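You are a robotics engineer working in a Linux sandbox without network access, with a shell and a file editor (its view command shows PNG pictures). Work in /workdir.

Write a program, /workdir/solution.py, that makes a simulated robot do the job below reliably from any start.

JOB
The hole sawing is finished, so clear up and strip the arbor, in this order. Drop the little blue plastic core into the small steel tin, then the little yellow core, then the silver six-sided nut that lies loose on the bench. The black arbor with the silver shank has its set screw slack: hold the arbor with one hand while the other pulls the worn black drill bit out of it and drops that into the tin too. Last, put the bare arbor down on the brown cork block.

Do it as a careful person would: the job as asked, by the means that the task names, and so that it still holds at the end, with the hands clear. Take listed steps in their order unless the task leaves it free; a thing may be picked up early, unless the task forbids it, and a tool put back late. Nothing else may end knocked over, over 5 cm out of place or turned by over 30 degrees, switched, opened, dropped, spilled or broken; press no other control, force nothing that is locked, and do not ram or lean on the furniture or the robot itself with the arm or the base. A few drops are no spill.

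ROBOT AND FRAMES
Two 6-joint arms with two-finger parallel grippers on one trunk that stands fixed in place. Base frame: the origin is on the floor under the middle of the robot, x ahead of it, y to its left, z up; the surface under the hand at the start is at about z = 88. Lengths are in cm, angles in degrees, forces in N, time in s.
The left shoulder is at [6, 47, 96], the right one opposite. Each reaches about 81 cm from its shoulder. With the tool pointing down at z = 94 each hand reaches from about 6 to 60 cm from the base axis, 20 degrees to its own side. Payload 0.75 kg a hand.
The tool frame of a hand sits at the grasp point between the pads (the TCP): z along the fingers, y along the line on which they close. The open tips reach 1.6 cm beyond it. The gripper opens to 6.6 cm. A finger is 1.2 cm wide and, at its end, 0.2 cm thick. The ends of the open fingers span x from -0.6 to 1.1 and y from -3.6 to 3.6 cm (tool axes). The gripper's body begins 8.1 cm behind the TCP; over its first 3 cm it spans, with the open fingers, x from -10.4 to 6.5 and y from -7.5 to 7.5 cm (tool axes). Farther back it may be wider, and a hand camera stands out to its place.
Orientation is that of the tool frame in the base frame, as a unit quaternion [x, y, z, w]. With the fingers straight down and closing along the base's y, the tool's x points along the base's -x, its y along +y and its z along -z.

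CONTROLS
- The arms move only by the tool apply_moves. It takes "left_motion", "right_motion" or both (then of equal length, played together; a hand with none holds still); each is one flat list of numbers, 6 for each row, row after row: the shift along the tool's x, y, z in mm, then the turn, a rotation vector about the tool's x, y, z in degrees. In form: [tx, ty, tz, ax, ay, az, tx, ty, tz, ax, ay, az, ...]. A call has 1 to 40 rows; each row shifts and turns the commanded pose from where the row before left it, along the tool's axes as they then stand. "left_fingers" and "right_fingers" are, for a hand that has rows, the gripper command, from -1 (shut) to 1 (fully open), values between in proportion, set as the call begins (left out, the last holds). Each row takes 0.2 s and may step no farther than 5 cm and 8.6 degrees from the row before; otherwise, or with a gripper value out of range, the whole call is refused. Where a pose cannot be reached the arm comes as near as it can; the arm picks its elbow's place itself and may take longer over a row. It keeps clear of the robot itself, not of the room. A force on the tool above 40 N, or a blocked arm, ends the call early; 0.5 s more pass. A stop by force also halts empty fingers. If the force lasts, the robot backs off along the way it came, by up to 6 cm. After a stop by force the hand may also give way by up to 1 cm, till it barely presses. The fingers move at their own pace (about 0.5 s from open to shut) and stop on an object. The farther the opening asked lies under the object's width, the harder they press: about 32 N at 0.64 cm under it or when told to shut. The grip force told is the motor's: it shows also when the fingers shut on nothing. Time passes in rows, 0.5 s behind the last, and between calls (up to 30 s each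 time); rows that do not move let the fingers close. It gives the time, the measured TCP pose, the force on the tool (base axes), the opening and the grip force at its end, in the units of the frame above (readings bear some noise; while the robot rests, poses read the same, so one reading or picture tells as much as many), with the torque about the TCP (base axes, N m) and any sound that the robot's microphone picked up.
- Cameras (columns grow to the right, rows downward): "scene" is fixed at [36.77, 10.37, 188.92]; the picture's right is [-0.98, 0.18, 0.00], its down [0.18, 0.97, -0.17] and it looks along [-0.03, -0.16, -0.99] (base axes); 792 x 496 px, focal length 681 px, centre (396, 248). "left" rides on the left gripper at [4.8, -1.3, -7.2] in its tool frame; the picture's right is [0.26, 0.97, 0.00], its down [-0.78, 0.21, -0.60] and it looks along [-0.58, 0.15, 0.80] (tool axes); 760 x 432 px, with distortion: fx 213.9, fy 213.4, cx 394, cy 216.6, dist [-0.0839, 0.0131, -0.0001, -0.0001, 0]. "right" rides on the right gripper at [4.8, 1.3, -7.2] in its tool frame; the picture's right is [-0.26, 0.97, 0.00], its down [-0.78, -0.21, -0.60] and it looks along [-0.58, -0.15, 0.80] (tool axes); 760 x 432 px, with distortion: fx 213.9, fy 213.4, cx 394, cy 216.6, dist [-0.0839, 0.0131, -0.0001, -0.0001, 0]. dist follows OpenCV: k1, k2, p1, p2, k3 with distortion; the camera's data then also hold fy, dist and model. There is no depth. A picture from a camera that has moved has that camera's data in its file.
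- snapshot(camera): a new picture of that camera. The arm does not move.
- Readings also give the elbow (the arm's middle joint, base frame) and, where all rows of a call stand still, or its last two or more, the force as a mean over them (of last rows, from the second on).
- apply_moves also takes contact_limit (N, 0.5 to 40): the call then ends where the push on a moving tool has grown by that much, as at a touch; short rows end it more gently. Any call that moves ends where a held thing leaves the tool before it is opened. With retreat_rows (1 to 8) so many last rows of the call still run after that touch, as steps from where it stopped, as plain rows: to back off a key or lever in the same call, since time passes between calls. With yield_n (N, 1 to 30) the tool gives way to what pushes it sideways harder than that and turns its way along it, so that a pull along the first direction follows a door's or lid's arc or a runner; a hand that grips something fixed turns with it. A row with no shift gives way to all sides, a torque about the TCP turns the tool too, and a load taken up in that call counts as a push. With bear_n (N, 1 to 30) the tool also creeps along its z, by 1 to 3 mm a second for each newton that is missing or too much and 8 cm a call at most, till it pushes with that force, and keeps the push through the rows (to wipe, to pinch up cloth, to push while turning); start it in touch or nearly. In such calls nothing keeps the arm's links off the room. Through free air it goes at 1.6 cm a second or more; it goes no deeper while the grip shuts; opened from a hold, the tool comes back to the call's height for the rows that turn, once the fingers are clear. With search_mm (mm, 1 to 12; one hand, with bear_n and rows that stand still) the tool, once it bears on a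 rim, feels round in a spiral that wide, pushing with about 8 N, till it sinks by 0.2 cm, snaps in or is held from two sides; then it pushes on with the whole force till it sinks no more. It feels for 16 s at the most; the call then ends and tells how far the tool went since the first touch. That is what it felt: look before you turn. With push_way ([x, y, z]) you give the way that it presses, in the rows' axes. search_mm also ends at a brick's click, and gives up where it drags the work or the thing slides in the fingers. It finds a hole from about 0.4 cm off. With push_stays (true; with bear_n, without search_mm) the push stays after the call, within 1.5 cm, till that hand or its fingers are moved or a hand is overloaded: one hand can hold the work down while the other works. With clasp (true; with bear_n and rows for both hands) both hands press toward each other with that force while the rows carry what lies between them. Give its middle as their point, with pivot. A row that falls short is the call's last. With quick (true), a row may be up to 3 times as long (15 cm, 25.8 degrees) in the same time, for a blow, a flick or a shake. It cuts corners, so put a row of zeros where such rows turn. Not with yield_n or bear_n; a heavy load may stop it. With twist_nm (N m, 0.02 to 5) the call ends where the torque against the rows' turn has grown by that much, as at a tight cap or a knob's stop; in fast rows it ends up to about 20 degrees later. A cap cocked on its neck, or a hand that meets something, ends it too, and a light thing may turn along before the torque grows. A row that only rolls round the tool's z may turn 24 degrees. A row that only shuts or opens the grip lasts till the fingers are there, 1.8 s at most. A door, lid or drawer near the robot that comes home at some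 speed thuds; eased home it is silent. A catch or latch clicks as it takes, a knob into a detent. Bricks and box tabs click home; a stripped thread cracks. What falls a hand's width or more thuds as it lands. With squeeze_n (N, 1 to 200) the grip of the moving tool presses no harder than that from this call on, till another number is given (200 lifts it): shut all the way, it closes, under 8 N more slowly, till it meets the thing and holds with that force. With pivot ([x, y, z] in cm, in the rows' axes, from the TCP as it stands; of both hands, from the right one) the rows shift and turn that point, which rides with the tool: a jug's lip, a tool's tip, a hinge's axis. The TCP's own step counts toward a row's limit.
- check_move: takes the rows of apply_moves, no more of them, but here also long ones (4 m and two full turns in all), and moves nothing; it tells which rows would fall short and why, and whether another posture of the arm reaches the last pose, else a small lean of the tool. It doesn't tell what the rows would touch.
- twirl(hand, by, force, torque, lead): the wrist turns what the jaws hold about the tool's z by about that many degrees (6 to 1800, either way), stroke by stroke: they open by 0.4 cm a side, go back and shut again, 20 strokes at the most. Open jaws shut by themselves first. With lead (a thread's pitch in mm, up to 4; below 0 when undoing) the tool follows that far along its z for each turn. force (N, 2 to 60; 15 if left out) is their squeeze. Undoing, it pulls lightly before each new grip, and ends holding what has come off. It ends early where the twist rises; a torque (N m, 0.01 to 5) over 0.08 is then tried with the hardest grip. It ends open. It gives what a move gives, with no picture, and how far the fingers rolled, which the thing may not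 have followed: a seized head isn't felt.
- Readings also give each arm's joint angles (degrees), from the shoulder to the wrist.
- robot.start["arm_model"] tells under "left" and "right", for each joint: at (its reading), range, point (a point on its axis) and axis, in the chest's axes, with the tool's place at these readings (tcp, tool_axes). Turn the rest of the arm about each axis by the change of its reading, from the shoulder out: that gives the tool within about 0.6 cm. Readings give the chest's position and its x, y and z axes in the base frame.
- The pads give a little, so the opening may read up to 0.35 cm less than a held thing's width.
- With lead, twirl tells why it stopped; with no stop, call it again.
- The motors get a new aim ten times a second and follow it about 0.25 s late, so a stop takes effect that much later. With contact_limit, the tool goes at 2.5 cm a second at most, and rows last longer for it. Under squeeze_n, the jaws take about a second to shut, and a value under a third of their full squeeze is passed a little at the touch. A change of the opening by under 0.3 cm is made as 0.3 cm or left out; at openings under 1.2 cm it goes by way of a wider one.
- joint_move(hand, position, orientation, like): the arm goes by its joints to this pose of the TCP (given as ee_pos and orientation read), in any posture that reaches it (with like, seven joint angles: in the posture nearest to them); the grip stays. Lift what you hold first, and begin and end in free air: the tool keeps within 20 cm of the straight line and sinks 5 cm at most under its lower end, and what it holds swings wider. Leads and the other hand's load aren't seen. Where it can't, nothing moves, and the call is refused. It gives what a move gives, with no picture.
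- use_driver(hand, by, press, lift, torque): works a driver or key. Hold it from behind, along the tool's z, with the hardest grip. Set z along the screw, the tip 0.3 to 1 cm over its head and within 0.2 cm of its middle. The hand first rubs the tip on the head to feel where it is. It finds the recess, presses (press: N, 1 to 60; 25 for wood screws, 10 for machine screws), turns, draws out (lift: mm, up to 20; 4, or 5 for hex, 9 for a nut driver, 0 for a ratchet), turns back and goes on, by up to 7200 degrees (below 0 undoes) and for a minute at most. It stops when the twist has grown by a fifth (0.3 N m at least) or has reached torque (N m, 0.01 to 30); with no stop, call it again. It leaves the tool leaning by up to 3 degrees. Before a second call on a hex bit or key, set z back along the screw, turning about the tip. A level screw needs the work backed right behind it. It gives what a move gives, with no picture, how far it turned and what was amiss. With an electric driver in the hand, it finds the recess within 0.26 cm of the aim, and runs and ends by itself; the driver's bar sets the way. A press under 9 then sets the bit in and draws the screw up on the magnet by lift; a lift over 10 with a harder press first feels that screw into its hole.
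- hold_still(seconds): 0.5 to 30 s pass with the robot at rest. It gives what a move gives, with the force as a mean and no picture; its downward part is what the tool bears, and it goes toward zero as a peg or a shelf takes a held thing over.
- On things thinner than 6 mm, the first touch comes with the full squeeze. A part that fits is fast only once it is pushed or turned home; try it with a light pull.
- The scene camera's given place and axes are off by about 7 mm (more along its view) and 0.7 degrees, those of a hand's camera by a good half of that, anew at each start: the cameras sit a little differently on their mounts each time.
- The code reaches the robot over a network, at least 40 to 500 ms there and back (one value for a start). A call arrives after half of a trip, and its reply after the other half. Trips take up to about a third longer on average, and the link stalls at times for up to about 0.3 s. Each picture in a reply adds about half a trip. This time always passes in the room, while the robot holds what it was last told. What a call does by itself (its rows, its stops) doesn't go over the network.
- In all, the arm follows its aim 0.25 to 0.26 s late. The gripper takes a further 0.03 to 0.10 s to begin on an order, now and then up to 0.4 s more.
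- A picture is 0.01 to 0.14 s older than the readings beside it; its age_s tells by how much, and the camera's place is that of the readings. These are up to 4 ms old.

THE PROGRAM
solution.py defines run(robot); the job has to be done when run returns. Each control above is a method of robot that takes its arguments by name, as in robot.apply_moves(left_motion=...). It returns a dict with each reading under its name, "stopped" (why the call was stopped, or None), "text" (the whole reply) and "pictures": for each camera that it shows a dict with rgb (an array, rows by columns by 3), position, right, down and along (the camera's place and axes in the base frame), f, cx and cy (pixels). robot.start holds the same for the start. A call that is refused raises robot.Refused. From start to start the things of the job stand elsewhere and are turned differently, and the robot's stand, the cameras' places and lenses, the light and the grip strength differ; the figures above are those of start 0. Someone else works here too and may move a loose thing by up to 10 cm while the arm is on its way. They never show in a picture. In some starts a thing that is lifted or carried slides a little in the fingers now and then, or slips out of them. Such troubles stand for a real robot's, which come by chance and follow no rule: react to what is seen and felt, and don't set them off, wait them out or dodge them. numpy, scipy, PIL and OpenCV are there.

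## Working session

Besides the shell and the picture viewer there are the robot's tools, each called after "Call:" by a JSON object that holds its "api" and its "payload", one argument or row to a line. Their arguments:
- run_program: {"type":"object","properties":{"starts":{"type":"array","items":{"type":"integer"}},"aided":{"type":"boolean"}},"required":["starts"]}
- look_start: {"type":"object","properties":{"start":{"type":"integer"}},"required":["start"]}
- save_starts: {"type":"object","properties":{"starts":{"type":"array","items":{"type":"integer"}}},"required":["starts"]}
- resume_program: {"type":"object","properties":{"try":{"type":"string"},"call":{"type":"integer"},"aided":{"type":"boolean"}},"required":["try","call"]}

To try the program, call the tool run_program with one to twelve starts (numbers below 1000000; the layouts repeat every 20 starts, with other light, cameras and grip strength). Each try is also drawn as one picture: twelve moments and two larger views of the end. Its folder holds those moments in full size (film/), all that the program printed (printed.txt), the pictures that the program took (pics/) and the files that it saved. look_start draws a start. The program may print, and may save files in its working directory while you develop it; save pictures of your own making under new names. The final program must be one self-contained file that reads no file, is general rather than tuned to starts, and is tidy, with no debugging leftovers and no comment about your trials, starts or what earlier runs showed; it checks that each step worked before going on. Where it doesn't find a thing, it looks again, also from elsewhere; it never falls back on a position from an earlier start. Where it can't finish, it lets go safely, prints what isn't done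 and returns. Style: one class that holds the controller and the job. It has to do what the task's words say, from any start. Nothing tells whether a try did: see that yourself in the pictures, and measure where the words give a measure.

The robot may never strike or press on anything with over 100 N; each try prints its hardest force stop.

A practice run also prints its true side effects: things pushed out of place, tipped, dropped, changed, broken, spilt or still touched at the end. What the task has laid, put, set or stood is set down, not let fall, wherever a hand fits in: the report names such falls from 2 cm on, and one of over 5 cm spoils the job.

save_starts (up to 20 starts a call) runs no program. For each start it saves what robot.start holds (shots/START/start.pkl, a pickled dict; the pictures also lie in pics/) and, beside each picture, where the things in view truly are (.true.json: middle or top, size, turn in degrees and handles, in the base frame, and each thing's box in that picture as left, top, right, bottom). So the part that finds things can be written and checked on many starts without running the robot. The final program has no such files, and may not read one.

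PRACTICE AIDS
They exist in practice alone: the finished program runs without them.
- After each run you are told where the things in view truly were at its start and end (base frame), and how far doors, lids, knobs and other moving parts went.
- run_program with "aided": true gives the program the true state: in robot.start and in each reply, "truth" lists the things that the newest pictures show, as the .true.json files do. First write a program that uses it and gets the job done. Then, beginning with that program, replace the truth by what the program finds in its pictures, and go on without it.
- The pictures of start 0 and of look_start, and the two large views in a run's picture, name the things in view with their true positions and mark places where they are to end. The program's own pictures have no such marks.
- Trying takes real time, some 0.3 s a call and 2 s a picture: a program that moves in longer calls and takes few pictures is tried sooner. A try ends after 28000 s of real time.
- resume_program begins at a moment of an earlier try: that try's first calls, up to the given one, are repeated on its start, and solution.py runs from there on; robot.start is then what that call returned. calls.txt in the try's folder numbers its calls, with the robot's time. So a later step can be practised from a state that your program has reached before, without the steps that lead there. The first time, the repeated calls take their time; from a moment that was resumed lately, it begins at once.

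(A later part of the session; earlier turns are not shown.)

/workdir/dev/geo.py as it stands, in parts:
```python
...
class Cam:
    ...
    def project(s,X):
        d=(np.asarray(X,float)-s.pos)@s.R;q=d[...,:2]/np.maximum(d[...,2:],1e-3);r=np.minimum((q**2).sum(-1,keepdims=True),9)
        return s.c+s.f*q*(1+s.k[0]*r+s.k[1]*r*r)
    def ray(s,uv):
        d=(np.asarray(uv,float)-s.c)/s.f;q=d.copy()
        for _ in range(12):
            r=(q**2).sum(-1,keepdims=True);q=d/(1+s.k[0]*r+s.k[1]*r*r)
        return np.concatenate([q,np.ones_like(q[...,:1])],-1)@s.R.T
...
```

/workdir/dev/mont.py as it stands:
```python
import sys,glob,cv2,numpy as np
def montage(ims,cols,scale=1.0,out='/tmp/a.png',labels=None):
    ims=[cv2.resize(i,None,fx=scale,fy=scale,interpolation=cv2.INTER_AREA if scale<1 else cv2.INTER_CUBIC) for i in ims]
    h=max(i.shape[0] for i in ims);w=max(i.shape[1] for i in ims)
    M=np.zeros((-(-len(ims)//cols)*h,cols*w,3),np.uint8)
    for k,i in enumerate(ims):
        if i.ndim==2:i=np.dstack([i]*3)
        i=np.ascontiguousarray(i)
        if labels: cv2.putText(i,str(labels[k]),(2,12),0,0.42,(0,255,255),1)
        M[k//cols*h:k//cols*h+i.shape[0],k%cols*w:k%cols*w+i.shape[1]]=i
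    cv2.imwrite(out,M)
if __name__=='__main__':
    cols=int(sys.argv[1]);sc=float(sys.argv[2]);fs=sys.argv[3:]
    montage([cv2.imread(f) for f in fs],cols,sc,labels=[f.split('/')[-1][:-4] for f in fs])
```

View /tmp/a.png

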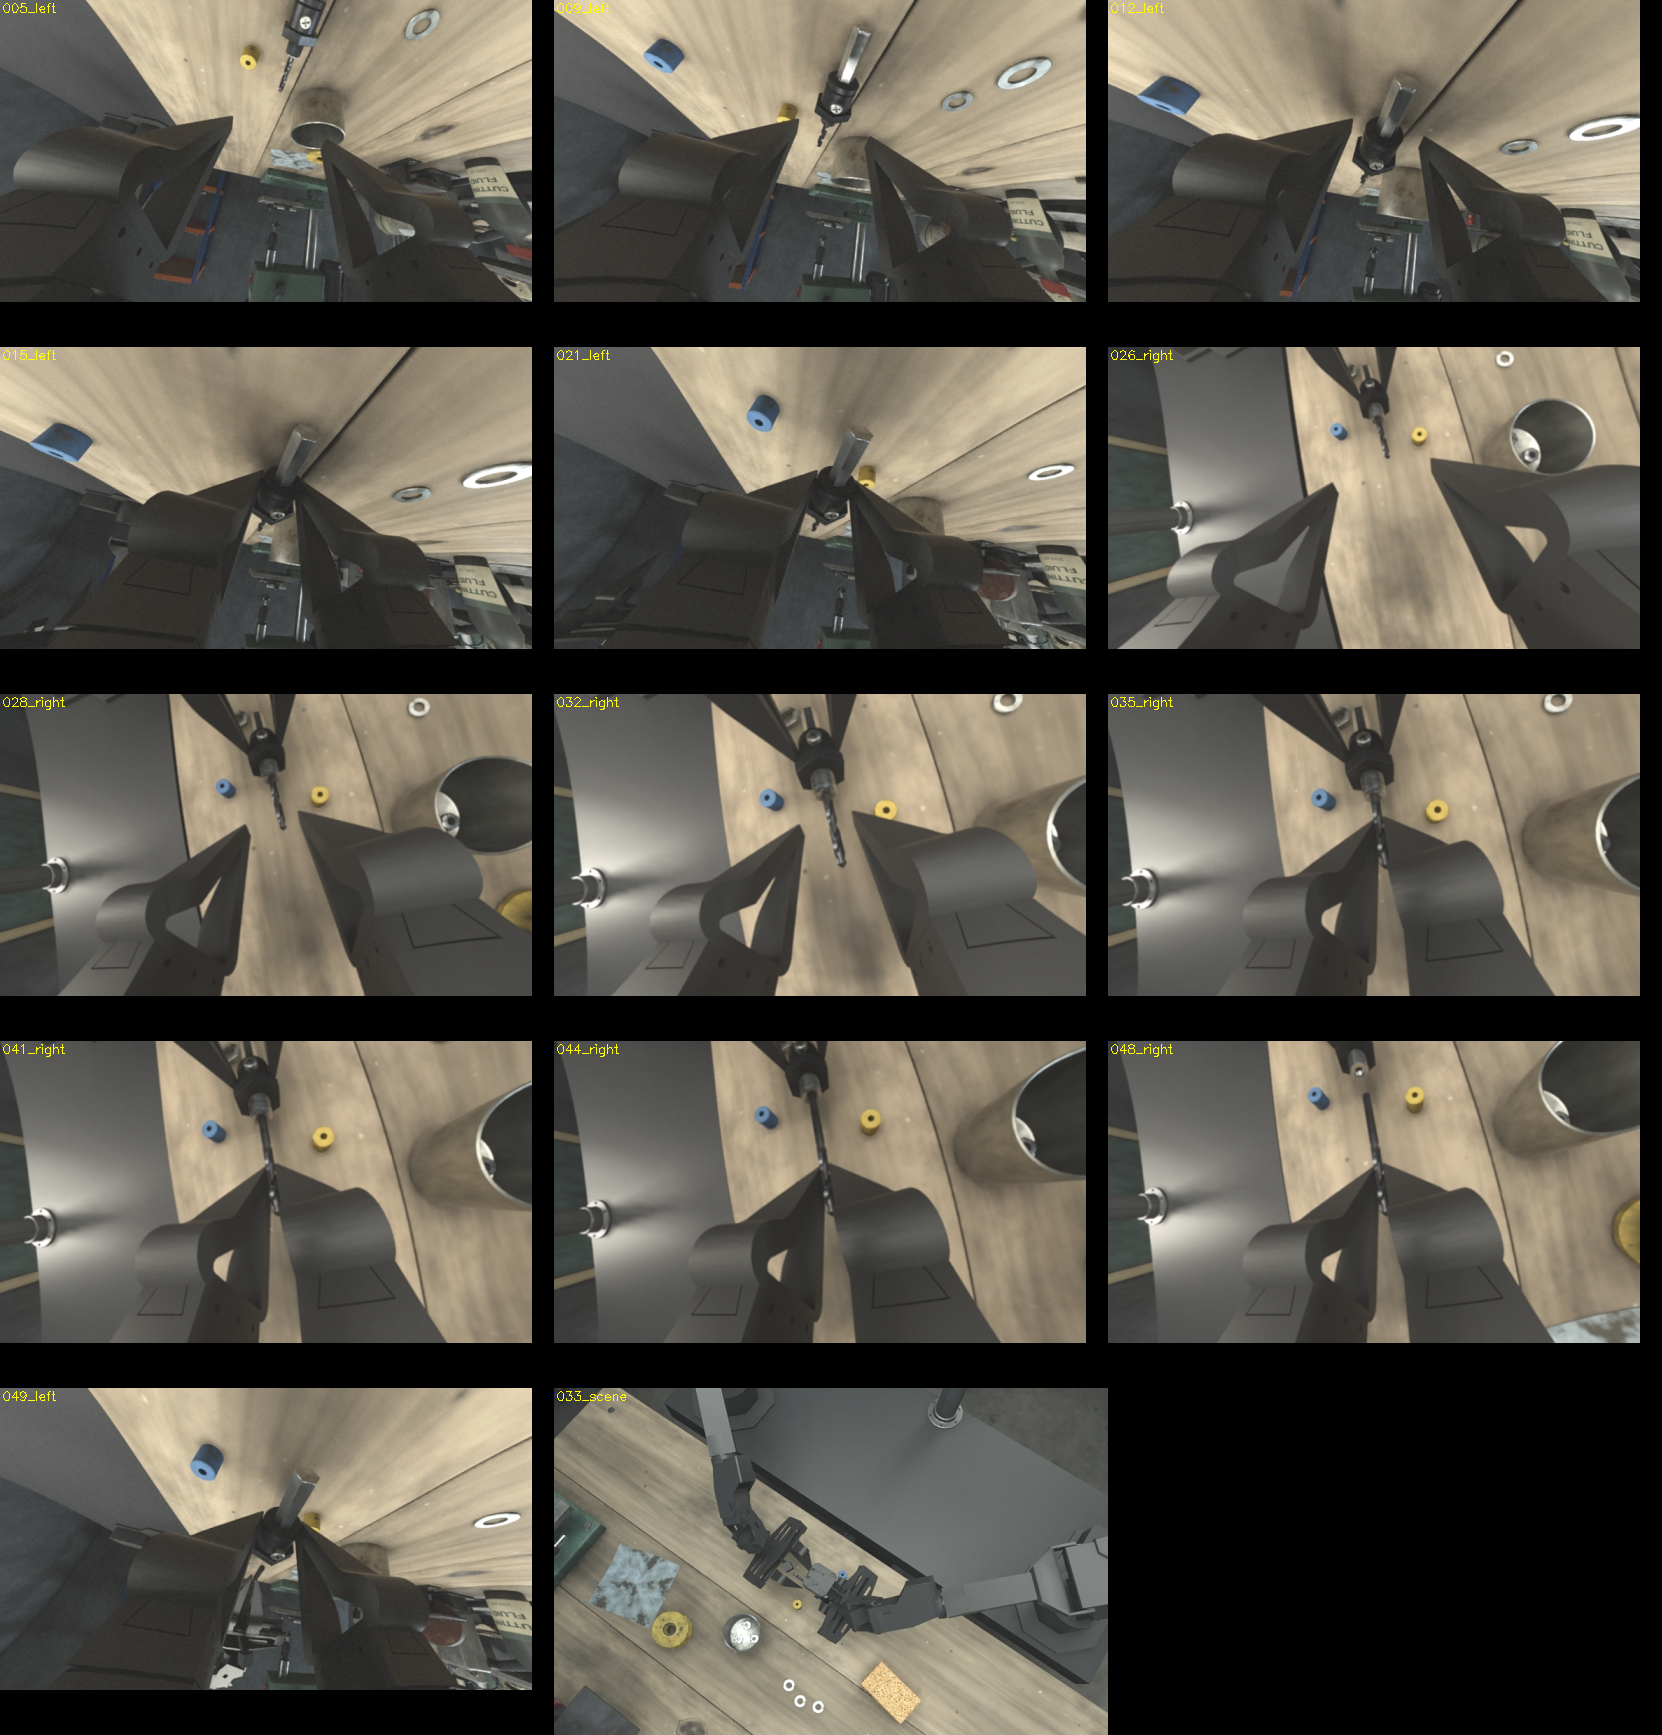

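```bash
cd /workdir; cat > dev/tips2.py <<'E'
import sys;sys.path.insert(0,'dev')
from geo import *
from mont import montage
np.set_printoptions(precision=2,suppress=True,linewidth=170)
# mean silhouette, pictures brought to the right camera's form in tool axes
acc=[];cams=[]
for i in range(60):
    s=pickle.load(open(f'shots/{i}/start.pkl','rb'))
    for h in('right','left'):
        c=Cam(s['pictures'][h]);R=Ro.from_quat(s[h+'_orientation']).as_matrix();t=np.array(s[h+'_ee_pos'])
        c.pos=R.T@(c.pos-t);c.R=R.T@c.R;cams.append((h,c))
for h in('right','left'):
    print(h,np.mean([c.pos for g,c in cams if g==h],0),np.std([c.pos for g,c in cams if g==h],0),np.round(np.mean([c.R for g,c in cams if g==h],0).T,4).tolist())
out={}
for h,c in cams:
    g=cv2.GaussianBlur(c.rgb.mean(-1),(0,0),.7);res=[]
    for sy in(-1,1):
        u0=c.project([0.2,3.3*sy,1.6]).astype(int);roi=g[u0[1]-35:u0[1]+45,u0[0]-40:u0[0]+40]
        roi=cv2.resize(roi,None,fx=4,fy=4,interpolation=cv2.INTER_CUBIC)
        hi=np.percentile(roi,80);lo=np.percentile(roi,10)
        m=(roi<(hi+lo)/2).astype(np.uint8);m=cv2.morphologyEx(m,cv2.MORPH_OPEN,np.ones((5,5)))
        C=max(cv2.findContours(m,cv2.RETR_EXTERNAL,cv2.CHAIN_APPROX_NONE)[0],key=cv2.contourArea)
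        P=cv2.approxPolyDP(C,7,True)[:,0];inner=P[(P.min(1)>2)&(P.max(1)<317)]
        if len(inner)==2:
            uv=(inner[np.argsort(inner[:,1])]+.5)/4-.5+[u0[0]-40,u0[1]-35];out.setdefault((h,sy),[]).append(uv)
C={h:[c for g,c in cams if g==h][0] for h in('right','left')}
for h in C:
    C[h].pos=np.mean([c.pos for g,c in cams if g==h],0)
    for k in range(2):
        A=[];b=[]
        for sy in(-1,1):
            U=np.array(out[h,sy]);uv=U.mean(0)[k];d=C[h].ray(uv);d/=np.linalg.norm(d);print(h,sy,k,len(U),uv,U.std(0)[k],'on y=3.3:',C[h].pos+d*(3.3*sy-C[h].pos[1])/d[1],'on z=1.6',C[h].pos+d*(1.6-C[h].pos[2])/d[2])
E
python3 dev/tips2.py
```

```text
right [ 4.83  1.28 -7.23] [0.07 0.05 0.07] [[-0.256, 0.9667, 0.0001], [-0.7755, -0.2053, -0.597], [-0.5771, -0.1529, 0.8022]]
left [ 4.83 -1.28 -7.28] [0.04 0.04 0.02] [[0.2562, 0.9666, -0.0002], [-0.7756, 0.2054, -0.5969], [-0.5769, 0.1531, 0.8023]]
right -1 0 51 [322.68 193.16] [5.93 4.37] on y=3.3: [ 0.76 -3.3   1.5 ] on z=1.6 [ 0.72 -3.35  1.6 ]
right 1 0 16 [463.86 159.47] [4.15 5.6 ] on y=3.3: [0.76 3.3  1.46] on z=1.6 [0.7  3.33 1.6 ]
right -1 1 51 [330.87 208.62] [5.33 3.88] on y=3.3: [-0.17 -3.3   1.51] on z=1.6 [-0.22 -3.35  1.6 ]
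right 1 1 16 [464.69 180.23] [4.06 6.04] on y=3.3: [-0.35  3.3   1.63] on z=1.6 [-0.33  3.29  1.6 ]
left -1 0 38 [322.91 156.28] [5.14 5.97] on y=3.3: [ 0.99 -3.3   1.19] on z=1.6 [ 0.8 -3.4  1.6]
left 1 0 45 [465.76 190.91] [6.09 5.24] on y=3.3: [0.86 3.3  1.5 ] on z=1.6 [0.81 3.35 1.6 ]
left -1 1 38 [322.07 177.01] [4.96 5.94] on y=3.3: [-0.07 -3.3   1.33] on z=1.6 [-0.22 -3.36  1.6 ]
left 1 1 45 [457.21 206.85] [5.56 4.7 ] on y=3.3: [-0.1   3.3   1.52] on z=1.6 [-0.15  3.34  1.6 ]
```

```bash
cd /workdir; mkdir -p src; cat > src/a_head.py <<'E'
"""Clears two cores, a nut and a worn drill bit into a tin and lays the arbor on a cork block.

The scene camera tells roughly where things lie. Before each grip and release a hand camera
measures the thing against the fingers, by fitting its outline to the picture.
Lengths are in cm, angles in degrees. The place of a thing is [x, y, z, yaw, pitch, roll].
"""
from types import SimpleNamespace

import cv2
import numpy as np
from scipy.spatial.transform import Rotation

BENCH = 88.0
UP = np.array([0.0, 0.0, 1.0])


# ---------------------------------------------------------------- geometry

def unit(v):
    return v / (np.linalg.norm(v, axis=-1, keepdims=True) + 1e-12)


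def wrap(angle, period=360.0):
    return (angle + period / 2) % period - period / 2


def grid(*values):
    """Every combination of the values, one to a row."""
    return np.stack(np.meshgrid(*values, indexing="ij"), -1).reshape(-1, len(values)).astype(float)


def turn(axis, angle):
    """Rotation matrices about x, y or z (axis 0, 1 or 2)."""
    angle = np.radians(angle)
    i, j = (axis + 1) % 3, (axis + 2) % 3
    matrix = np.zeros(np.shape(angle) + (3, 3))
    matrix[..., axis, axis] = 1
    matrix[..., i, i] = matrix[..., j, j] = np.cos(angle)
    matrix[..., j, i] = np.sin(angle)
    matrix[..., i, j] = -np.sin(angle)
    return matrix


def axes_of(place):
    return turn(2, place[..., 3]) @ turn(1, place[..., 4]) @ turn(0, place[..., 5])


def place_of(position, axes):
    yaw = np.arctan2(axes[1, 0], axes[0, 0])
    pitch = np.arctan2(-axes[2, 0], np.hypot(axes[0, 0], axes[1, 0]))
    return np.r_[position, np.degrees([yaw, pitch, np.arctan2(axes[2, 1], axes[2, 2])])]


def post(radius, low, high, sides=24):
    """Corners of an upright prism."""
    angles = np.arange(sides) * 2 * np.pi / sides
    return np.array([[radius * np.cos(a), radius * np.sin(a), z]
                     for z in (low, high) for a in angles])


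def rod(radius, low, high):
    """Corners of a cylinder along x."""
    return post(radius, low, high)[:, [2, 0, 1]]


E
cat > src/b_shapes.py <<'E'
# ---------------------------------------------------------------- the things

# How the inside of an outline differs from the bench, as weights of red, green and blue.
DARK, BLUE, YELLOW, BROWN = np.array([[-1, -1, -1], [-3, 0, 3], [2, 2, -4], [5, 0, -5]], float)
STEEL = np.zeros(3)  # mirrors the room, so any difference counts


def shape(parts, rests, solid=True, opening=None, widths=None):
    """parts: convex (corners, tint); a part without a tint only hides others.
    rests: the ways it can lie, as (height of its origin, pitch, yaws that look different).
    opening: of the fingers that go for it. widths: the range that they read when they hold it."""
    return SimpleNamespace(parts=parts, rests=rests, solid=solid, opening=opening, widths=widths)


def core(tint):
    rests = [(1.0, 0, [0]), (0.95, 90, range(0, 180, 20))]
    return shape([(post(0.95, -1, 1), tint)], rests, opening=4.2, widths=(1.45, 2.3))


# The arbor's origin is the middle of its black body, and its x runs toward the bit.
ARBOR_PARTS = [(rod(0.52, -4.6, -1.2), STEEL), (rod(1.2, -1.2, 1.2), DARK),
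               (rod(1.66, 1.2, 2.1), DARK), (rod(0.7, 2.1, 3.5), DARK)]
ARBOR_RESTS = [(1.52, -11, range(0, 360, 6))]
BIT_HALF, BIT_SEAT = 4.4, 3.8  # half the bit's length; where its middle sits in the arbor
TIN_RADIUS, TIN_HEIGHT, CORK_HEIGHT = 3.8, 6.0, 3.0
SHAPES = {
    "blue core": core(BLUE),
    "yellow core": core(YELLOW),
    "nut": shape([(post(1.386, 0, 0, 6), STEEL), (post(0.72, 0, 0), STEEL),
                  (post(1.386, -0.7, 0, 6), STEEL)], [(0.7, 0, range(0, 60, 10))],
                 solid=False, opening=4.6, widths=(2.0, 2.95)),
    "washer": shape([(post(1.2, 0, 0), STEEL), (post(0.55, 0, 0), STEEL)], [(0.2, 0, [0])],
                    solid=False),
    "tin": shape([(post(TIN_RADIUS - 0.12, 0, 0), STEEL)], [(TIN_HEIGHT, 0, [0])]),
    "cork block": shape([(grid([-5.5, 5.5], [-3.1, 3.1], [-CORK_HEIGHT, 0]), BROWN)],
                        [(CORK_HEIGHT, 0, range(0, 180, 6))]),
    "arbor": shape(ARBOR_PARTS, ARBOR_RESTS, opening=5.2, widths=(2.0, 3.8)),
    "arbor with bit": shape(ARBOR_PARTS + [(rod(0.28, 3.5, BIT_SEAT + BIT_HALF), DARK)],
                            ARBOR_RESTS, opening=5.2, widths=(2.0, 3.8)),
    "bit": shape([(rod(0.3, -BIT_HALF, BIT_HALF), DARK)], [(0.3, 0, range(0, 180, 4))],
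                 opening=3.2, widths=(0.2, 0.9)),
}

# Cross-sections of a finger in the tool frame: z, least x, greatest x, thickness.
FINGER = np.array([[1.57, -0.22, 0.8, 0.15], [-1.5, -0.8, 1.2, 1.3], [-2.6, -1.0, 1.4, 1.8],
                   [-4.5, -1.6, 1.9, 3.4], [-6.0, -2.0, 2.0, 3.4]])


def finger_parts(opening, first, last):
    """Corners of both fingers between two of their cross-sections."""
    return [np.array([[x, side * (opening / 2 + y), z] for z, x0, x1, thick in FINGER[first:last + 1]
                      for x in (x0, x1) for y in (0, thick)]) for side in (-1, 1)]


E
cat > src/c_vision.py <<'E'
# ---------------------------------------------------------------- seeing

def view_of(picture):
    """A picture with its camera; 'hidden' marks the pixels that tell nothing."""
    rgb = cv2.GaussianBlur(np.asarray(picture["rgb"], np.float32), (0, 0), 0.6)
    axes = np.stack([picture["right"], picture["down"], picture["along"]], 1)
    return SimpleNamespace(
        rgb=rgb, hidden=np.zeros(rgb.shape[:2], np.float32), wood=np.ones(3),
        position=np.array(picture["position"], float), axes=Rotation.from_matrix(axes).as_matrix(),
        focal=np.array([picture["f"], picture.get("fy", picture["f"])], np.float32),
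        centre=np.array([picture["cx"], picture["cy"]], np.float32),
        lens=[float(k) for k in picture.get("dist", (0, 0))[:2]])


def project(view, points):
    local = ((points - view.position) @ view.axes).astype(np.float32)
    flat = local[..., :2] / np.maximum(local[..., 2:], 0.01)
    r2 = np.minimum(flat[..., :1] ** 2 + flat[..., 1:] ** 2, 9)
    return view.centre + view.focal * flat * (1 + view.lens[0] * r2 + view.lens[1] * r2 * r2)


def sample(view, points):
    """The colours seen at a table of points, relative to the bench's, and which are in sight."""
    pixels = project(view, points)
    hidden = cv2.remap(view.hidden, pixels, None, cv2.INTER_NEAREST, borderValue=1)
    return cv2.remap(view.rgb, pixels, None, cv2.INTER_LINEAR) / view.wood.astype(np.float32), hidden == 0


def take_wood_colour(view, middle, half):
    """Sets the bench's colour from a square of it."""
    steps = np.linspace(-half, half, 40)
    view.wood = np.ones(3)
    colours, seen = sample(view, grid(middle[0] + steps, middle[1] + steps, [BENCH])[None])
    colours = colours[seen] if seen.any() else view.rgb.reshape(-1, 3)
    light = colours.sum(1)
    view.wood = np.median(colours[light >= 0.7 * np.percentile(light, 80)], 0) + 1


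def outline(form, eye, count):
    """Points on a shape's outline as seen from the eye, with outward normals and tints."""
    ahead = unit(-eye)
    across = unit(np.cross(ahead, np.eye(3)[np.argmin(abs(ahead))]))
    plane = np.stack([across, np.cross(ahead, across)], 1)

    def flat(points):
        return (points - eye) @ plane / np.maximum((points - eye) @ ahead, 0.01)[:, None]

    hulls = [corners[cv2.convexHull(np.float32(flat(corners) * 1000), returnPoints=False)[:, 0]]
             for corners, _ in form.parts]
    sides = [np.roll(flat(hull), -1, 0) - flat(hull) for hull in hulls]
    ends = [np.r_[0, np.cumsum(np.linalg.norm(side, axis=1))] for side in sides]
    spacing = sum(end[-1] for end, part in zip(ends, form.parts) if part[1] is not None) / count
    found = []
    for i, (hull, (_, tint)) in enumerate(zip(hulls, form.parts)):
        if tint is None:
            continue
        at = np.interp(np.arange(spacing / 2, ends[i][-1], spacing), ends[i], range(len(ends[i])))
        first = at.astype(int) % len(hull)
        edges = np.roll(hull, -1, 0)[first] - hull[first]
        points = hull[first] + edges * (at % 1)[:, None]
        normals = unit(np.cross(edges, points - eye))
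        normals *= np.sign(((points - hull.mean(0)) * normals).sum(1, keepdims=True))
        keep = np.ones(len(points), bool)
        for j, other in enumerate(hulls):
            if form.solid and j != i:
                offset = flat(points + 0.1 * normals)[:, None] - flat(other)
                left = sides[j][:, 0] * offset[..., 1] - sides[j][:, 1] * offset[..., 0]
                keep &= (left.min(1) < 0) & (left.max(1) > 0)
        found.append(np.c_[points, normals, np.tile(tint, (len(points), 1))][keep])
    found = np.concatenate(found)
    return found[:, :3], found[:, 3:6], found[:, 6:]


def contrast(view, form, places, gap, count=130):
    """For places that lie close together: how well the picture shows that outline, up to 1."""
    axes = axes_of(places)
    middle = np.median(places[:, :3], 0)
    points, normals, tints = outline(form, (view.position - middle) @ axes[0], count)
    gap = max(gap, 1.3 * np.linalg.norm(view.position - middle) / view.focal[0])
    both = np.r_[points - gap * normals, points + gap * normals]
    colours, seen = sample(view, both @ axes.transpose(0, 2, 1) + places[:, None, :3])
    step = colours[:, :len(points)] - colours[:, len(points):]
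    seen = seen[:, :len(points)] & seen[:, len(points):]
    steel = np.hypot(1.3 * step.sum(-1), 6 * (step[..., 2] - step[..., 0]))
    strength = np.tanh(np.where(tints.any(1), (step * tints).sum(-1), steel))
    return (strength * seen).sum(1) / np.maximum(0.8 * seen.sum(1) + 0.2 * len(points), 0.6 * len(points))


def refine(view, form, place, slack, expected=None):
    """The best place near the given one, and its contrast.
    slack: how far each of the six numbers may plausibly lie from the expected ones."""
    rng = np.random.default_rng(0)
    slack = np.maximum(slack, 1e-4)
    expected = place if expected is None else expected
    ray = unit(place[:3] - view.position)
    depth = np.r_[ray, 0, 0, 0] * min(slack[2], 0.6) / max(abs(ray[2]), 0.3)
    first = np.diag(np.minimum(slack, [0.25, 0.25, 0.1, 4, 4, 4]) ** 2) + np.outer(depth, depth)
    spread = first
    for gap in (0.3, 0.25, 0.2, 0.15, 0.1, 0.1, 0, 0, 0, 0, 0):
        places = rng.multivariate_normal(place, spread + 0.002 * first, 160, method="cholesky")
        places[0] = place
        scores = contrast(view, form, places, gap)
        best = np.argsort(0.012 * (((places - expected) / slack) ** 2).sum(1) - scores)[:24]
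        offsets = places[best] - place
        place, spread = places[best].mean(0), offsets.T @ offsets / len(best)
    return place, contrast(view, form, place[None], 0.12)[0]


def search(view, name, spots, radius, slack, rests=None, level=BENCH, tries=3):
    """The best place of a thing that lies within the radius of one of the spots, and its contrast."""
    form = SHAPES[name]
    step = 0.5 if name == "cork block" else 0.28
    steps = np.arange(-(radius // step), radius // step + 1) * step
    starts = []
    for spot in spots:
        for height, pitch, yaws in rests or form.rests:
            for yaw in yaws:
                places = grid(spot[0] + steps, spot[1] + steps, [level + height], [yaw], [pitch], [0])
                scores = contrast(view, form, places, step, 60)
                starts += [(scores[i], places[i]) for i in np.argsort(-scores)[:40]]
    chosen = []
    for _, place in sorted(starts, key=lambda start: -start[0]):
        if len(chosen) < tries and all(np.linalg.norm(place[:2] - other[:2]) > 0.8
                                       or abs(place[4] - other[4]) > 45 for other in chosen):
            chosen.append(place)
    return max((refine(view, form, place, slack) for place in chosen), key=lambda fit: fit[1])


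E
cat > dev/lib.py <<'E'
import sys,pickle,json,glob,time
sys.path.insert(0,'/workdir/dev')
from mont import montage
for f in sorted(glob.glob('/workdir/src/*.py')): exec(compile(open(f).read(),f,'exec'))
np.set_printoptions(precision=2,suppress=True,linewidth=170)
def draw(view,fits,centre,half=60,scale=3,gamma=.7):
    uv=project(view,np.array(centre[:3],float));o=uv-half
    im=cv2.warpAffine((255*(view.rgb[...,::-1]/255)**gamma*(1-.3*view.hidden[...,None]*[1,1,0])).astype(np.uint8),np.float32([[scale,0,-o[0]*scale],[0,scale,-o[1]*scale]]),(int(2*half*scale),int(2*half*scale)),flags=cv2.INTER_CUBIC)
    for form,pl in fits:
        A=axes_of(pl);P,N,T=outline(form,(view.position-pl[:3])@A,130)
        for q in (project(view,P@A.T+pl[:3])-o)*scale: cv2.circle(im,(int(round(q[0])),int(round(q[1]))),1,(0,0,255),-1)
    return im
def tool(r,h): return np.array(r[h+'_ee_pos']),Rotation.from_quat(r[h+'_orientation']).as_matrix()
E
cat > dev/t_fing.py <<'E'
from lib import *
from scipy.optimize import minimize
V=[]
for i in range(60):
    s=pickle.load(open(f'shots/{i}/start.pkl','rb'))
    for h in('left','right'):
        v=view_of(s['pictures'][h]);p,R=tool(s,h);take_wood_colour(v,p+[6,0,0],8);v.axes=R.T@v.axes;v.position=R.T@(v.position-p);V.append(v)
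def form(): return shape([(c,DARK) for c in finger_parts(6.6,0,1)]+[(c,None) for c in finger_parts(6.6,1,3)],None)
def fitall(P):
    F=form();return [refine(v,F,p,np.array([2,2,2,0,0,0.]),np.zeros(6)) for v,p in zip(V,P)]
P=[]
for v in V:
    g=grid(np.arange(-.9,.91,.1),np.arange(-.9,.91,.1),[-.5,0,.5],[0],[0],[0]);P.append(g[np.argmax(contrast(v,form(),g,.2))])
for it in range(3):
    o=fitall(P);P=[a for a,b in o];S=np.array([b for a,b in o]);good=np.where(S>np.percentile(S,40))[0]
    m=np.mean([P[i][:3] for i in good],0);print(np.percentile(S,[0,10,50,90]),m,np.std([P[i][:3] for i in good],0))
    def f(x):
        FINGER[0,1:]=x[:3];FINGER[1,1:]=x[3:];F=form();return -np.mean([contrast(V[i],F,P[i][None],0)[0] for i in good[:30]])
    x0=np.r_[FINGER[0,1:],FINGER[1,1:]];r=minimize(f,x0,method='Nelder-Mead',options=dict(maxfev=150,initial_simplex=np.r_[[x0],x0+.12*np.eye(6)]));f(r.x);print(FINGER[:2].tolist())
ims=[]
for i in (0,1,7,21):
    v=V[i];ims.append(draw(v,[(shape([(c,DARK) for c in finger_parts(6.6,0,1)+finger_parts(6.6,1,2)+finger_parts(6.6,2,3)+finger_parts(6.6,3,4)],None),P[i]),(form(),P[i])],[0,0,-1],260,1.3)[120:520])
montage(ims,2)
E
time python3 dev/t_fing.py
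```

```text
[0.78 0.84 0.87 0.91] [ 0.12 -0.06  0.1 ] [0.34 0.2  0.39]
[[1.57, -0.2800151321215165, 0.697119642417245, 0.14815802231069455], [-1.5, -0.7977224140560316, 1.3497075842380732, 1.3510496866942827]]
[0.86 0.91 0.95 0.96] [ 0.12 -0.08  0.01] [0.35 0.2  0.42]
[[1.57, -0.2902784101141369, 0.6942045022457184, 0.15183537852156814], [-1.5, -0.8058210938394748, 1.3497165755867773, 1.3601313671020416]]
[0.86 0.91 0.94 0.96] [ 0.12 -0.07  0.  ] [0.35 0.2  0.42]
[[1.57, -0.2920753712820745, 0.6927611350330698, 0.15383279576034503], [-1.5, -0.808314249757033, 1.350662375036676, 1.3640530745586616]]
real	0m28.359s
user	0m27.322s
sys	0m0.952s
```

View /tmp/a.png

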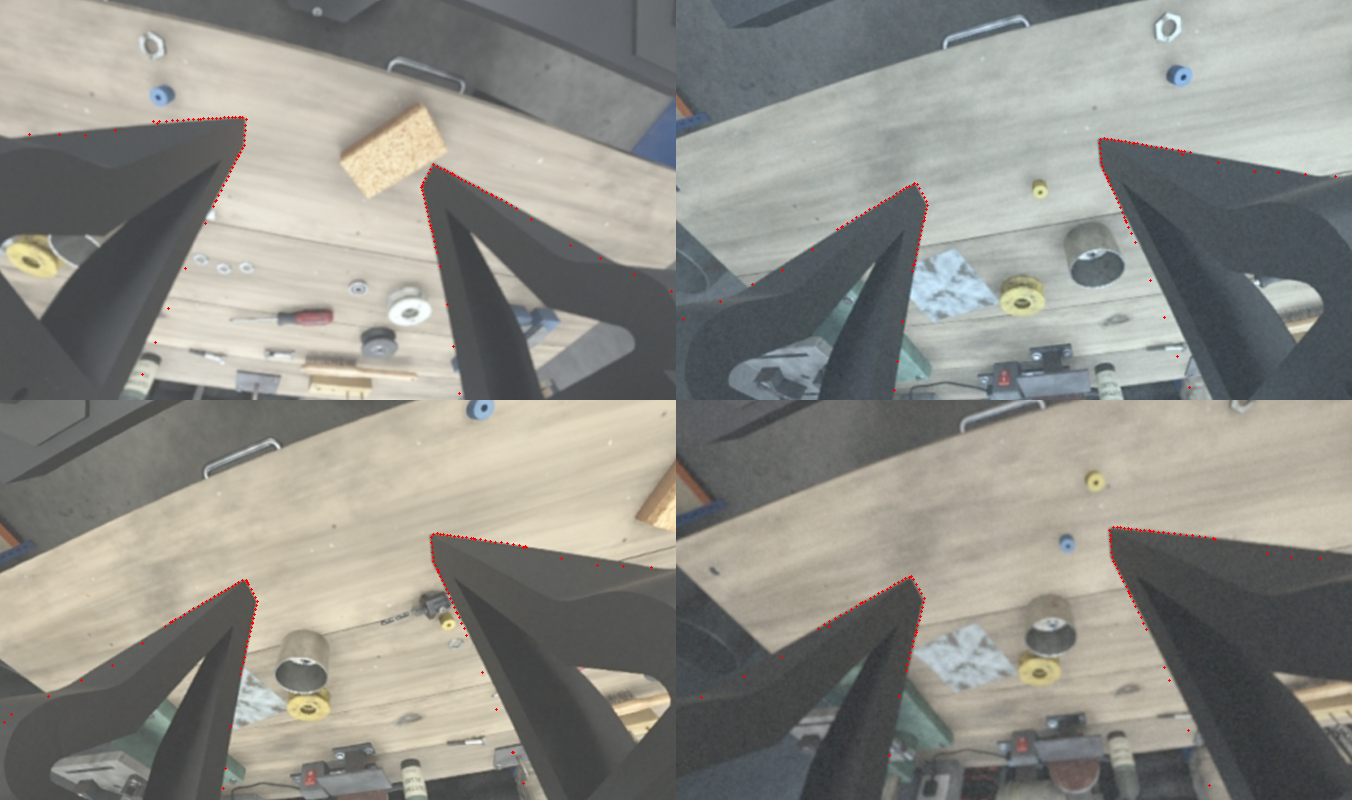

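```bash
cd /workdir; ls; ls src dev runs; cat src/a_head.py src/b_shapes.py src/c_vision.py
```

```text
dev
pics
runs
shots
solution.py
src
start0
dev:
__pycache__
base.py
ctl.py
geo.py
lag.py
lib.py
mont.py
reg1.py
t_fing.py
tips.py
tips2.py
zoom0.py
zoom1.py

runs:
002_start0
003_start0
003_start7
006_start3
007_start17

src:
a_head.py
b_shapes.py
c_vision.py
"""Clears two cores, a nut and a worn drill bit into a tin and lays the arbor on a cork block.

The scene camera tells roughly where things lie. Before each grip and release a hand camera
measures the thing against the fingers, by fitting its outline to the picture.
Lengths are in cm, angles in degrees. The place of a thing is [x, y, z, yaw, pitch, roll].
"""
from types import SimpleNamespace

import cv2
import numpy as np
from scipy.spatial.transform import Rotation

BENCH = 88.0
UP = np.array([0.0, 0.0, 1.0])


# ---------------------------------------------------------------- geometry

def unit(v):
    return v / (np.linalg.norm(v, axis=-1, keepdims=True) + 1e-12)


def wrap(angle, period=360.0):
    return (angle + period / 2) % period - period / 2


def grid(*values):
    """Every combination of the values, one to a row."""
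    return np.stack(np.meshgrid(*values, indexing="ij"), -1).reshape(-1, len(values)).astype(float)


def turn(axis, angle):
    """Rotation matrices about x, y or z (axis 0, 1 or 2)."""
    angle = np.radians(angle)
    i, j = (axis + 1) % 3, (axis + 2) % 3
    matrix = np.zeros(np.shape(angle) + (3, 3))
    matrix[..., axis, axis] = 1
    matrix[..., i, i] = matrix[..., j, j] = np.cos(angle)
    matrix[..., j, i] = np.sin(angle)
    matrix[..., i, j] = -np.sin(angle)
    return matrix


def axes_of(place):
    return turn(2, place[..., 3]) @ turn(1, place[..., 4]) @ turn(0, place[..., 5])


def place_of(position, axes):
    yaw = np.arctan2(axes[1, 0], axes[0, 0])
    pitch = np.arctan2(-axes[2, 0], np.hypot(axes[0, 0], axes[1, 0]))
    return np.r_[position, np.degrees([yaw, pitch, np.arctan2(axes[2, 1], axes[2, 2])])]


def post(radius, low, high, sides=24):
    """Corners of an upright prism."""
    angles = np.arange(sides) * 2 * np.pi / sides
    return np.array([[radius * np.cos(a), radius * np.sin(a), z]
                     for z in (low, high) for a in angles])


def rod(radius, low, high):
    """Corners of a cylinder along x."""
    return post(radius, low, high)[:, [2, 0, 1]]


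# ---------------------------------------------------------------- the things

# How the inside of an outline differs from the bench, as weights of red, green and blue.
DARK, BLUE, YELLOW, BROWN = np.array([[-1, -1, -1], [-3, 0, 3], [2, 2, -4], [5, 0, -5]], float)
STEEL = np.zeros(3)  # mirrors the room, so any difference counts


def shape(parts, rests, solid=True, opening=None, widths=None):
    """parts: convex (corners, tint); a part without a tint only hides others.
    rests: the ways it can lie, as (height of its origin, pitch, yaws that look different).
    opening: of the fingers that go for it. widths: the range that they read when they hold it."""
    return SimpleNamespace(parts=parts, rests=rests, solid=solid, opening=opening, widths=widths)


def core(tint):
    rests = [(1.0, 0, [0]), (0.95, 90, range(0, 180, 20))]
    return shape([(post(0.95, -1, 1), tint)], rests, opening=4.2, widths=(1.45, 2.3))


# The arbor's origin is the middle of its black body, and its x runs toward the bit.
ARBOR_PARTS = [(rod(0.52, -4.6, -1.2), STEEL), (rod(1.2, -1.2, 1.2), DARK),
               (rod(1.66, 1.2, 2.1), DARK), (rod(0.7, 2.1, 3.5), DARK)]
ARBOR_RESTS = [(1.52, -11, range(0, 360, 6))]
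BIT_HALF, BIT_SEAT = 4.4, 3.8  # half the bit's length; where its middle sits in the arbor
TIN_RADIUS, TIN_HEIGHT, CORK_HEIGHT = 3.8, 6.0, 3.0
SHAPES = {
    "blue core": core(BLUE),
    "yellow core": core(YELLOW),
    "nut": shape([(post(1.386, 0, 0, 6), STEEL), (post(0.72, 0, 0), STEEL),
                  (post(1.386, -0.7, 0, 6), STEEL)], [(0.7, 0, range(0, 60, 10))],
                 solid=False, opening=4.6, widths=(2.0, 2.95)),
    "washer": shape([(post(1.2, 0, 0), STEEL), (post(0.55, 0, 0), STEEL)], [(0.2, 0, [0])],
                    solid=False),
    "tin": shape([(post(TIN_RADIUS - 0.12, 0, 0), STEEL)], [(TIN_HEIGHT, 0, [0])]),
    "cork block": shape([(grid([-5.5, 5.5], [-3.1, 3.1], [-CORK_HEIGHT, 0]), BROWN)],
                        [(CORK_HEIGHT, 0, range(0, 180, 6))]),
    "arbor": shape(ARBOR_PARTS, ARBOR_RESTS, opening=5.2, widths=(2.0, 3.8)),
    "arbor with bit": shape(ARBOR_PARTS + [(rod(0.28, 3.5, BIT_SEAT + BIT_HALF), DARK)],
                            ARBOR_RESTS, opening=5.2, widths=(2.0, 3.8)),
    "bit": shape([(rod(0.3, -BIT_HALF, BIT_HALF), DARK)], [(0.3, 0, range(0, 180, 4))],
                 opening=3.2, widths=(0.2, 0.9)),
}

# Cross-sections of a finger in the tool frame: z, least x, greatest x, thickness.
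FINGER = np.array([[1.57, -0.22, 0.8, 0.15], [-1.5, -0.8, 1.2, 1.3], [-2.6, -1.0, 1.4, 1.8],
                   [-4.5, -1.6, 1.9, 3.4], [-6.0, -2.0, 2.0, 3.4]])


def finger_parts(opening, first, last):
    """Corners of both fingers between two of their cross-sections."""
    return [np.array([[x, side * (opening / 2 + y), z] for z, x0, x1, thick in FINGER[first:last + 1]
                      for x in (x0, x1) for y in (0, thick)]) for side in (-1, 1)]


# ---------------------------------------------------------------- seeing

def view_of(picture):
    """A picture with its camera; 'hidden' marks the pixels that tell nothing."""
    rgb = cv2.GaussianBlur(np.asarray(picture["rgb"], np.float32), (0, 0), 0.6)
    axes = np.stack([picture["right"], picture["down"], picture["along"]], 1)
    return SimpleNamespace(
        rgb=rgb, hidden=np.zeros(rgb.shape[:2], np.float32), wood=np.ones(3),
        position=np.array(picture["position"], float), axes=Rotation.from_matrix(axes).as_matrix(),
        focal=np.array([picture["f"], picture.get("fy", picture["f"])], np.float32),
        centre=np.array([picture["cx"], picture["cy"]], np.float32),
        lens=[float(k) for k in picture.get("dist", (0, 0))[:2]])


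def project(view, points):
    local = ((points - view.position) @ view.axes).astype(np.float32)
    flat = local[..., :2] / np.maximum(local[..., 2:], 0.01)
    r2 = np.minimum(flat[..., :1] ** 2 + flat[..., 1:] ** 2, 9)
    return view.centre + view.focal * flat * (1 + view.lens[0] * r2 + view.lens[1] * r2 * r2)


def sample(view, points):
    """The colours seen at a table of points, relative to the bench's, and which are in sight."""
    pixels = project(view, points)
    hidden = cv2.remap(view.hidden, pixels, None, cv2.INTER_NEAREST, borderValue=1)
    return cv2.remap(view.rgb, pixels, None, cv2.INTER_LINEAR) / view.wood.astype(np.float32), hidden == 0


def take_wood_colour(view, middle, half):
    """Sets the bench's colour from a square of it."""
    steps = np.linspace(-half, half, 40)
    view.wood = np.ones(3)
    colours, seen = sample(view, grid(middle[0] + steps, middle[1] + steps, [BENCH])[None])
    colours = colours[seen] if seen.any() else view.rgb.reshape(-1, 3)
    light = colours.sum(1)
    view.wood = np.median(colours[light >= 0.7 * np.percentile(light, 80)], 0) + 1


def outline(form, eye, count):
    """Points on a shape's outline as seen from the eye, with outward normals and tints."""
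    ahead = unit(-eye)
    across = unit(np.cross(ahead, np.eye(3)[np.argmin(abs(ahead))]))
    plane = np.stack([across, np.cross(ahead, across)], 1)

    def flat(points):
        return (points - eye) @ plane / np.maximum((points - eye) @ ahead, 0.01)[:, None]

    hulls = [corners[cv2.convexHull(np.float32(flat(corners) * 1000), returnPoints=False)[:, 0]]
             for corners, _ in form.parts]
    sides = [np.roll(flat(hull), -1, 0) - flat(hull) for hull in hulls]
    ends = [np.r_[0, np.cumsum(np.linalg.norm(side, axis=1))] for side in sides]
    spacing = sum(end[-1] for end, part in zip(ends, form.parts) if part[1] is not None) / count
    found = []
    for i, (hull, (_, tint)) in enumerate(zip(hulls, form.parts)):
        if tint is None:
            continue
        at = np.interp(np.arange(spacing / 2, ends[i][-1], spacing), ends[i], range(len(ends[i])))
        first = at.astype(int) % len(hull)
        edges = np.roll(hull, -1, 0)[first] - hull[first]
        points = hull[first] + edges * (at % 1)[:, None]
        normals = unit(np.cross(edges, points - eye))
        normals *= np.sign(((points - hull.mean(0)) * normals).sum(1, keepdims=True))
        keep = np.ones(len(points), bool)
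        for j, other in enumerate(hulls):
            if form.solid and j != i:
                offset = flat(points + 0.1 * normals)[:, None] - flat(other)
                left = sides[j][:, 0] * offset[..., 1] - sides[j][:, 1] * offset[..., 0]
                keep &= (left.min(1) < 0) & (left.max(1) > 0)
        found.append(np.c_[points, normals, np.tile(tint, (len(points), 1))][keep])
    found = np.concatenate(found)
    return found[:, :3], found[:, 3:6], found[:, 6:]


def contrast(view, form, places, gap, count=130):
    """For places that lie close together: how well the picture shows that outline, up to 1."""
    axes = axes_of(places)
    middle = np.median(places[:, :3], 0)
    points, normals, tints = outline(form, (view.position - middle) @ axes[0], count)
    gap = max(gap, 1.3 * np.linalg.norm(view.position - middle) / view.focal[0])
    both = np.r_[points - gap * normals, points + gap * normals]
    colours, seen = sample(view, both @ axes.transpose(0, 2, 1) + places[:, None, :3])
    step = colours[:, :len(points)] - colours[:, len(points):]
    seen = seen[:, :len(points)] & seen[:, len(points):]
    steel = np.hypot(1.3 * step.sum(-1), 6 * (step[..., 2] - step[..., 0]))
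    strength = np.tanh(np.where(tints.any(1), (step * tints).sum(-1), steel))
    return (strength * seen).sum(1) / np.maximum(0.8 * seen.sum(1) + 0.2 * len(points), 0.6 * len(points))


def refine(view, form, place, slack, expected=None):
    """The best place near the given one, and its contrast.
    slack: how far each of the six numbers may plausibly lie from the expected ones."""
    rng = np.random.default_rng(0)
    slack = np.maximum(slack, 1e-4)
    expected = place if expected is None else expected
    ray = unit(place[:3] - view.position)
    depth = np.r_[ray, 0, 0, 0] * min(slack[2], 0.6) / max(abs(ray[2]), 0.3)
    first = np.diag(np.minimum(slack, [0.25, 0.25, 0.1, 4, 4, 4]) ** 2) + np.outer(depth, depth)
    spread = first
    for gap in (0.3, 0.25, 0.2, 0.15, 0.1, 0.1, 0, 0, 0, 0, 0):
        places = rng.multivariate_normal(place, spread + 0.002 * first, 160, method="cholesky")
        places[0] = place
        scores = contrast(view, form, places, gap)
        best = np.argsort(0.012 * (((places - expected) / slack) ** 2).sum(1) - scores)[:24]
        offsets = places[best] - place
        place, spread = places[best].mean(0), offsets.T @ offsets / len(best)
    return place, contrast(view, form, place[None], 0.12)[0]


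def search(view, name, spots, radius, slack, rests=None, level=BENCH, tries=3):
    """The best place of a thing that lies within the radius of one of the spots, and its contrast."""
    form = SHAPES[name]
    step = 0.5 if name == "cork block" else 0.28
    steps = np.arange(-(radius // step), radius // step + 1) * step
    starts = []
    for spot in spots:
        for height, pitch, yaws in rests or form.rests:
            for yaw in yaws:
                places = grid(spot[0] + steps, spot[1] + steps, [level + height], [yaw], [pitch], [0])
                scores = contrast(view, form, places, step, 60)
                starts += [(scores[i], places[i]) for i in np.argsort(-scores)[:40]]
    chosen = []
    for _, place in sorted(starts, key=lambda start: -start[0]):
        if len(chosen) < tries and all(np.linalg.norm(place[:2] - other[:2]) > 0.8
                                       or abs(place[4] - other[4]) > 45 for other in chosen):
            chosen.append(place)
    return max((refine(view, form, place, slack) for place in chosen), key=lambda fit: fit[1])
```

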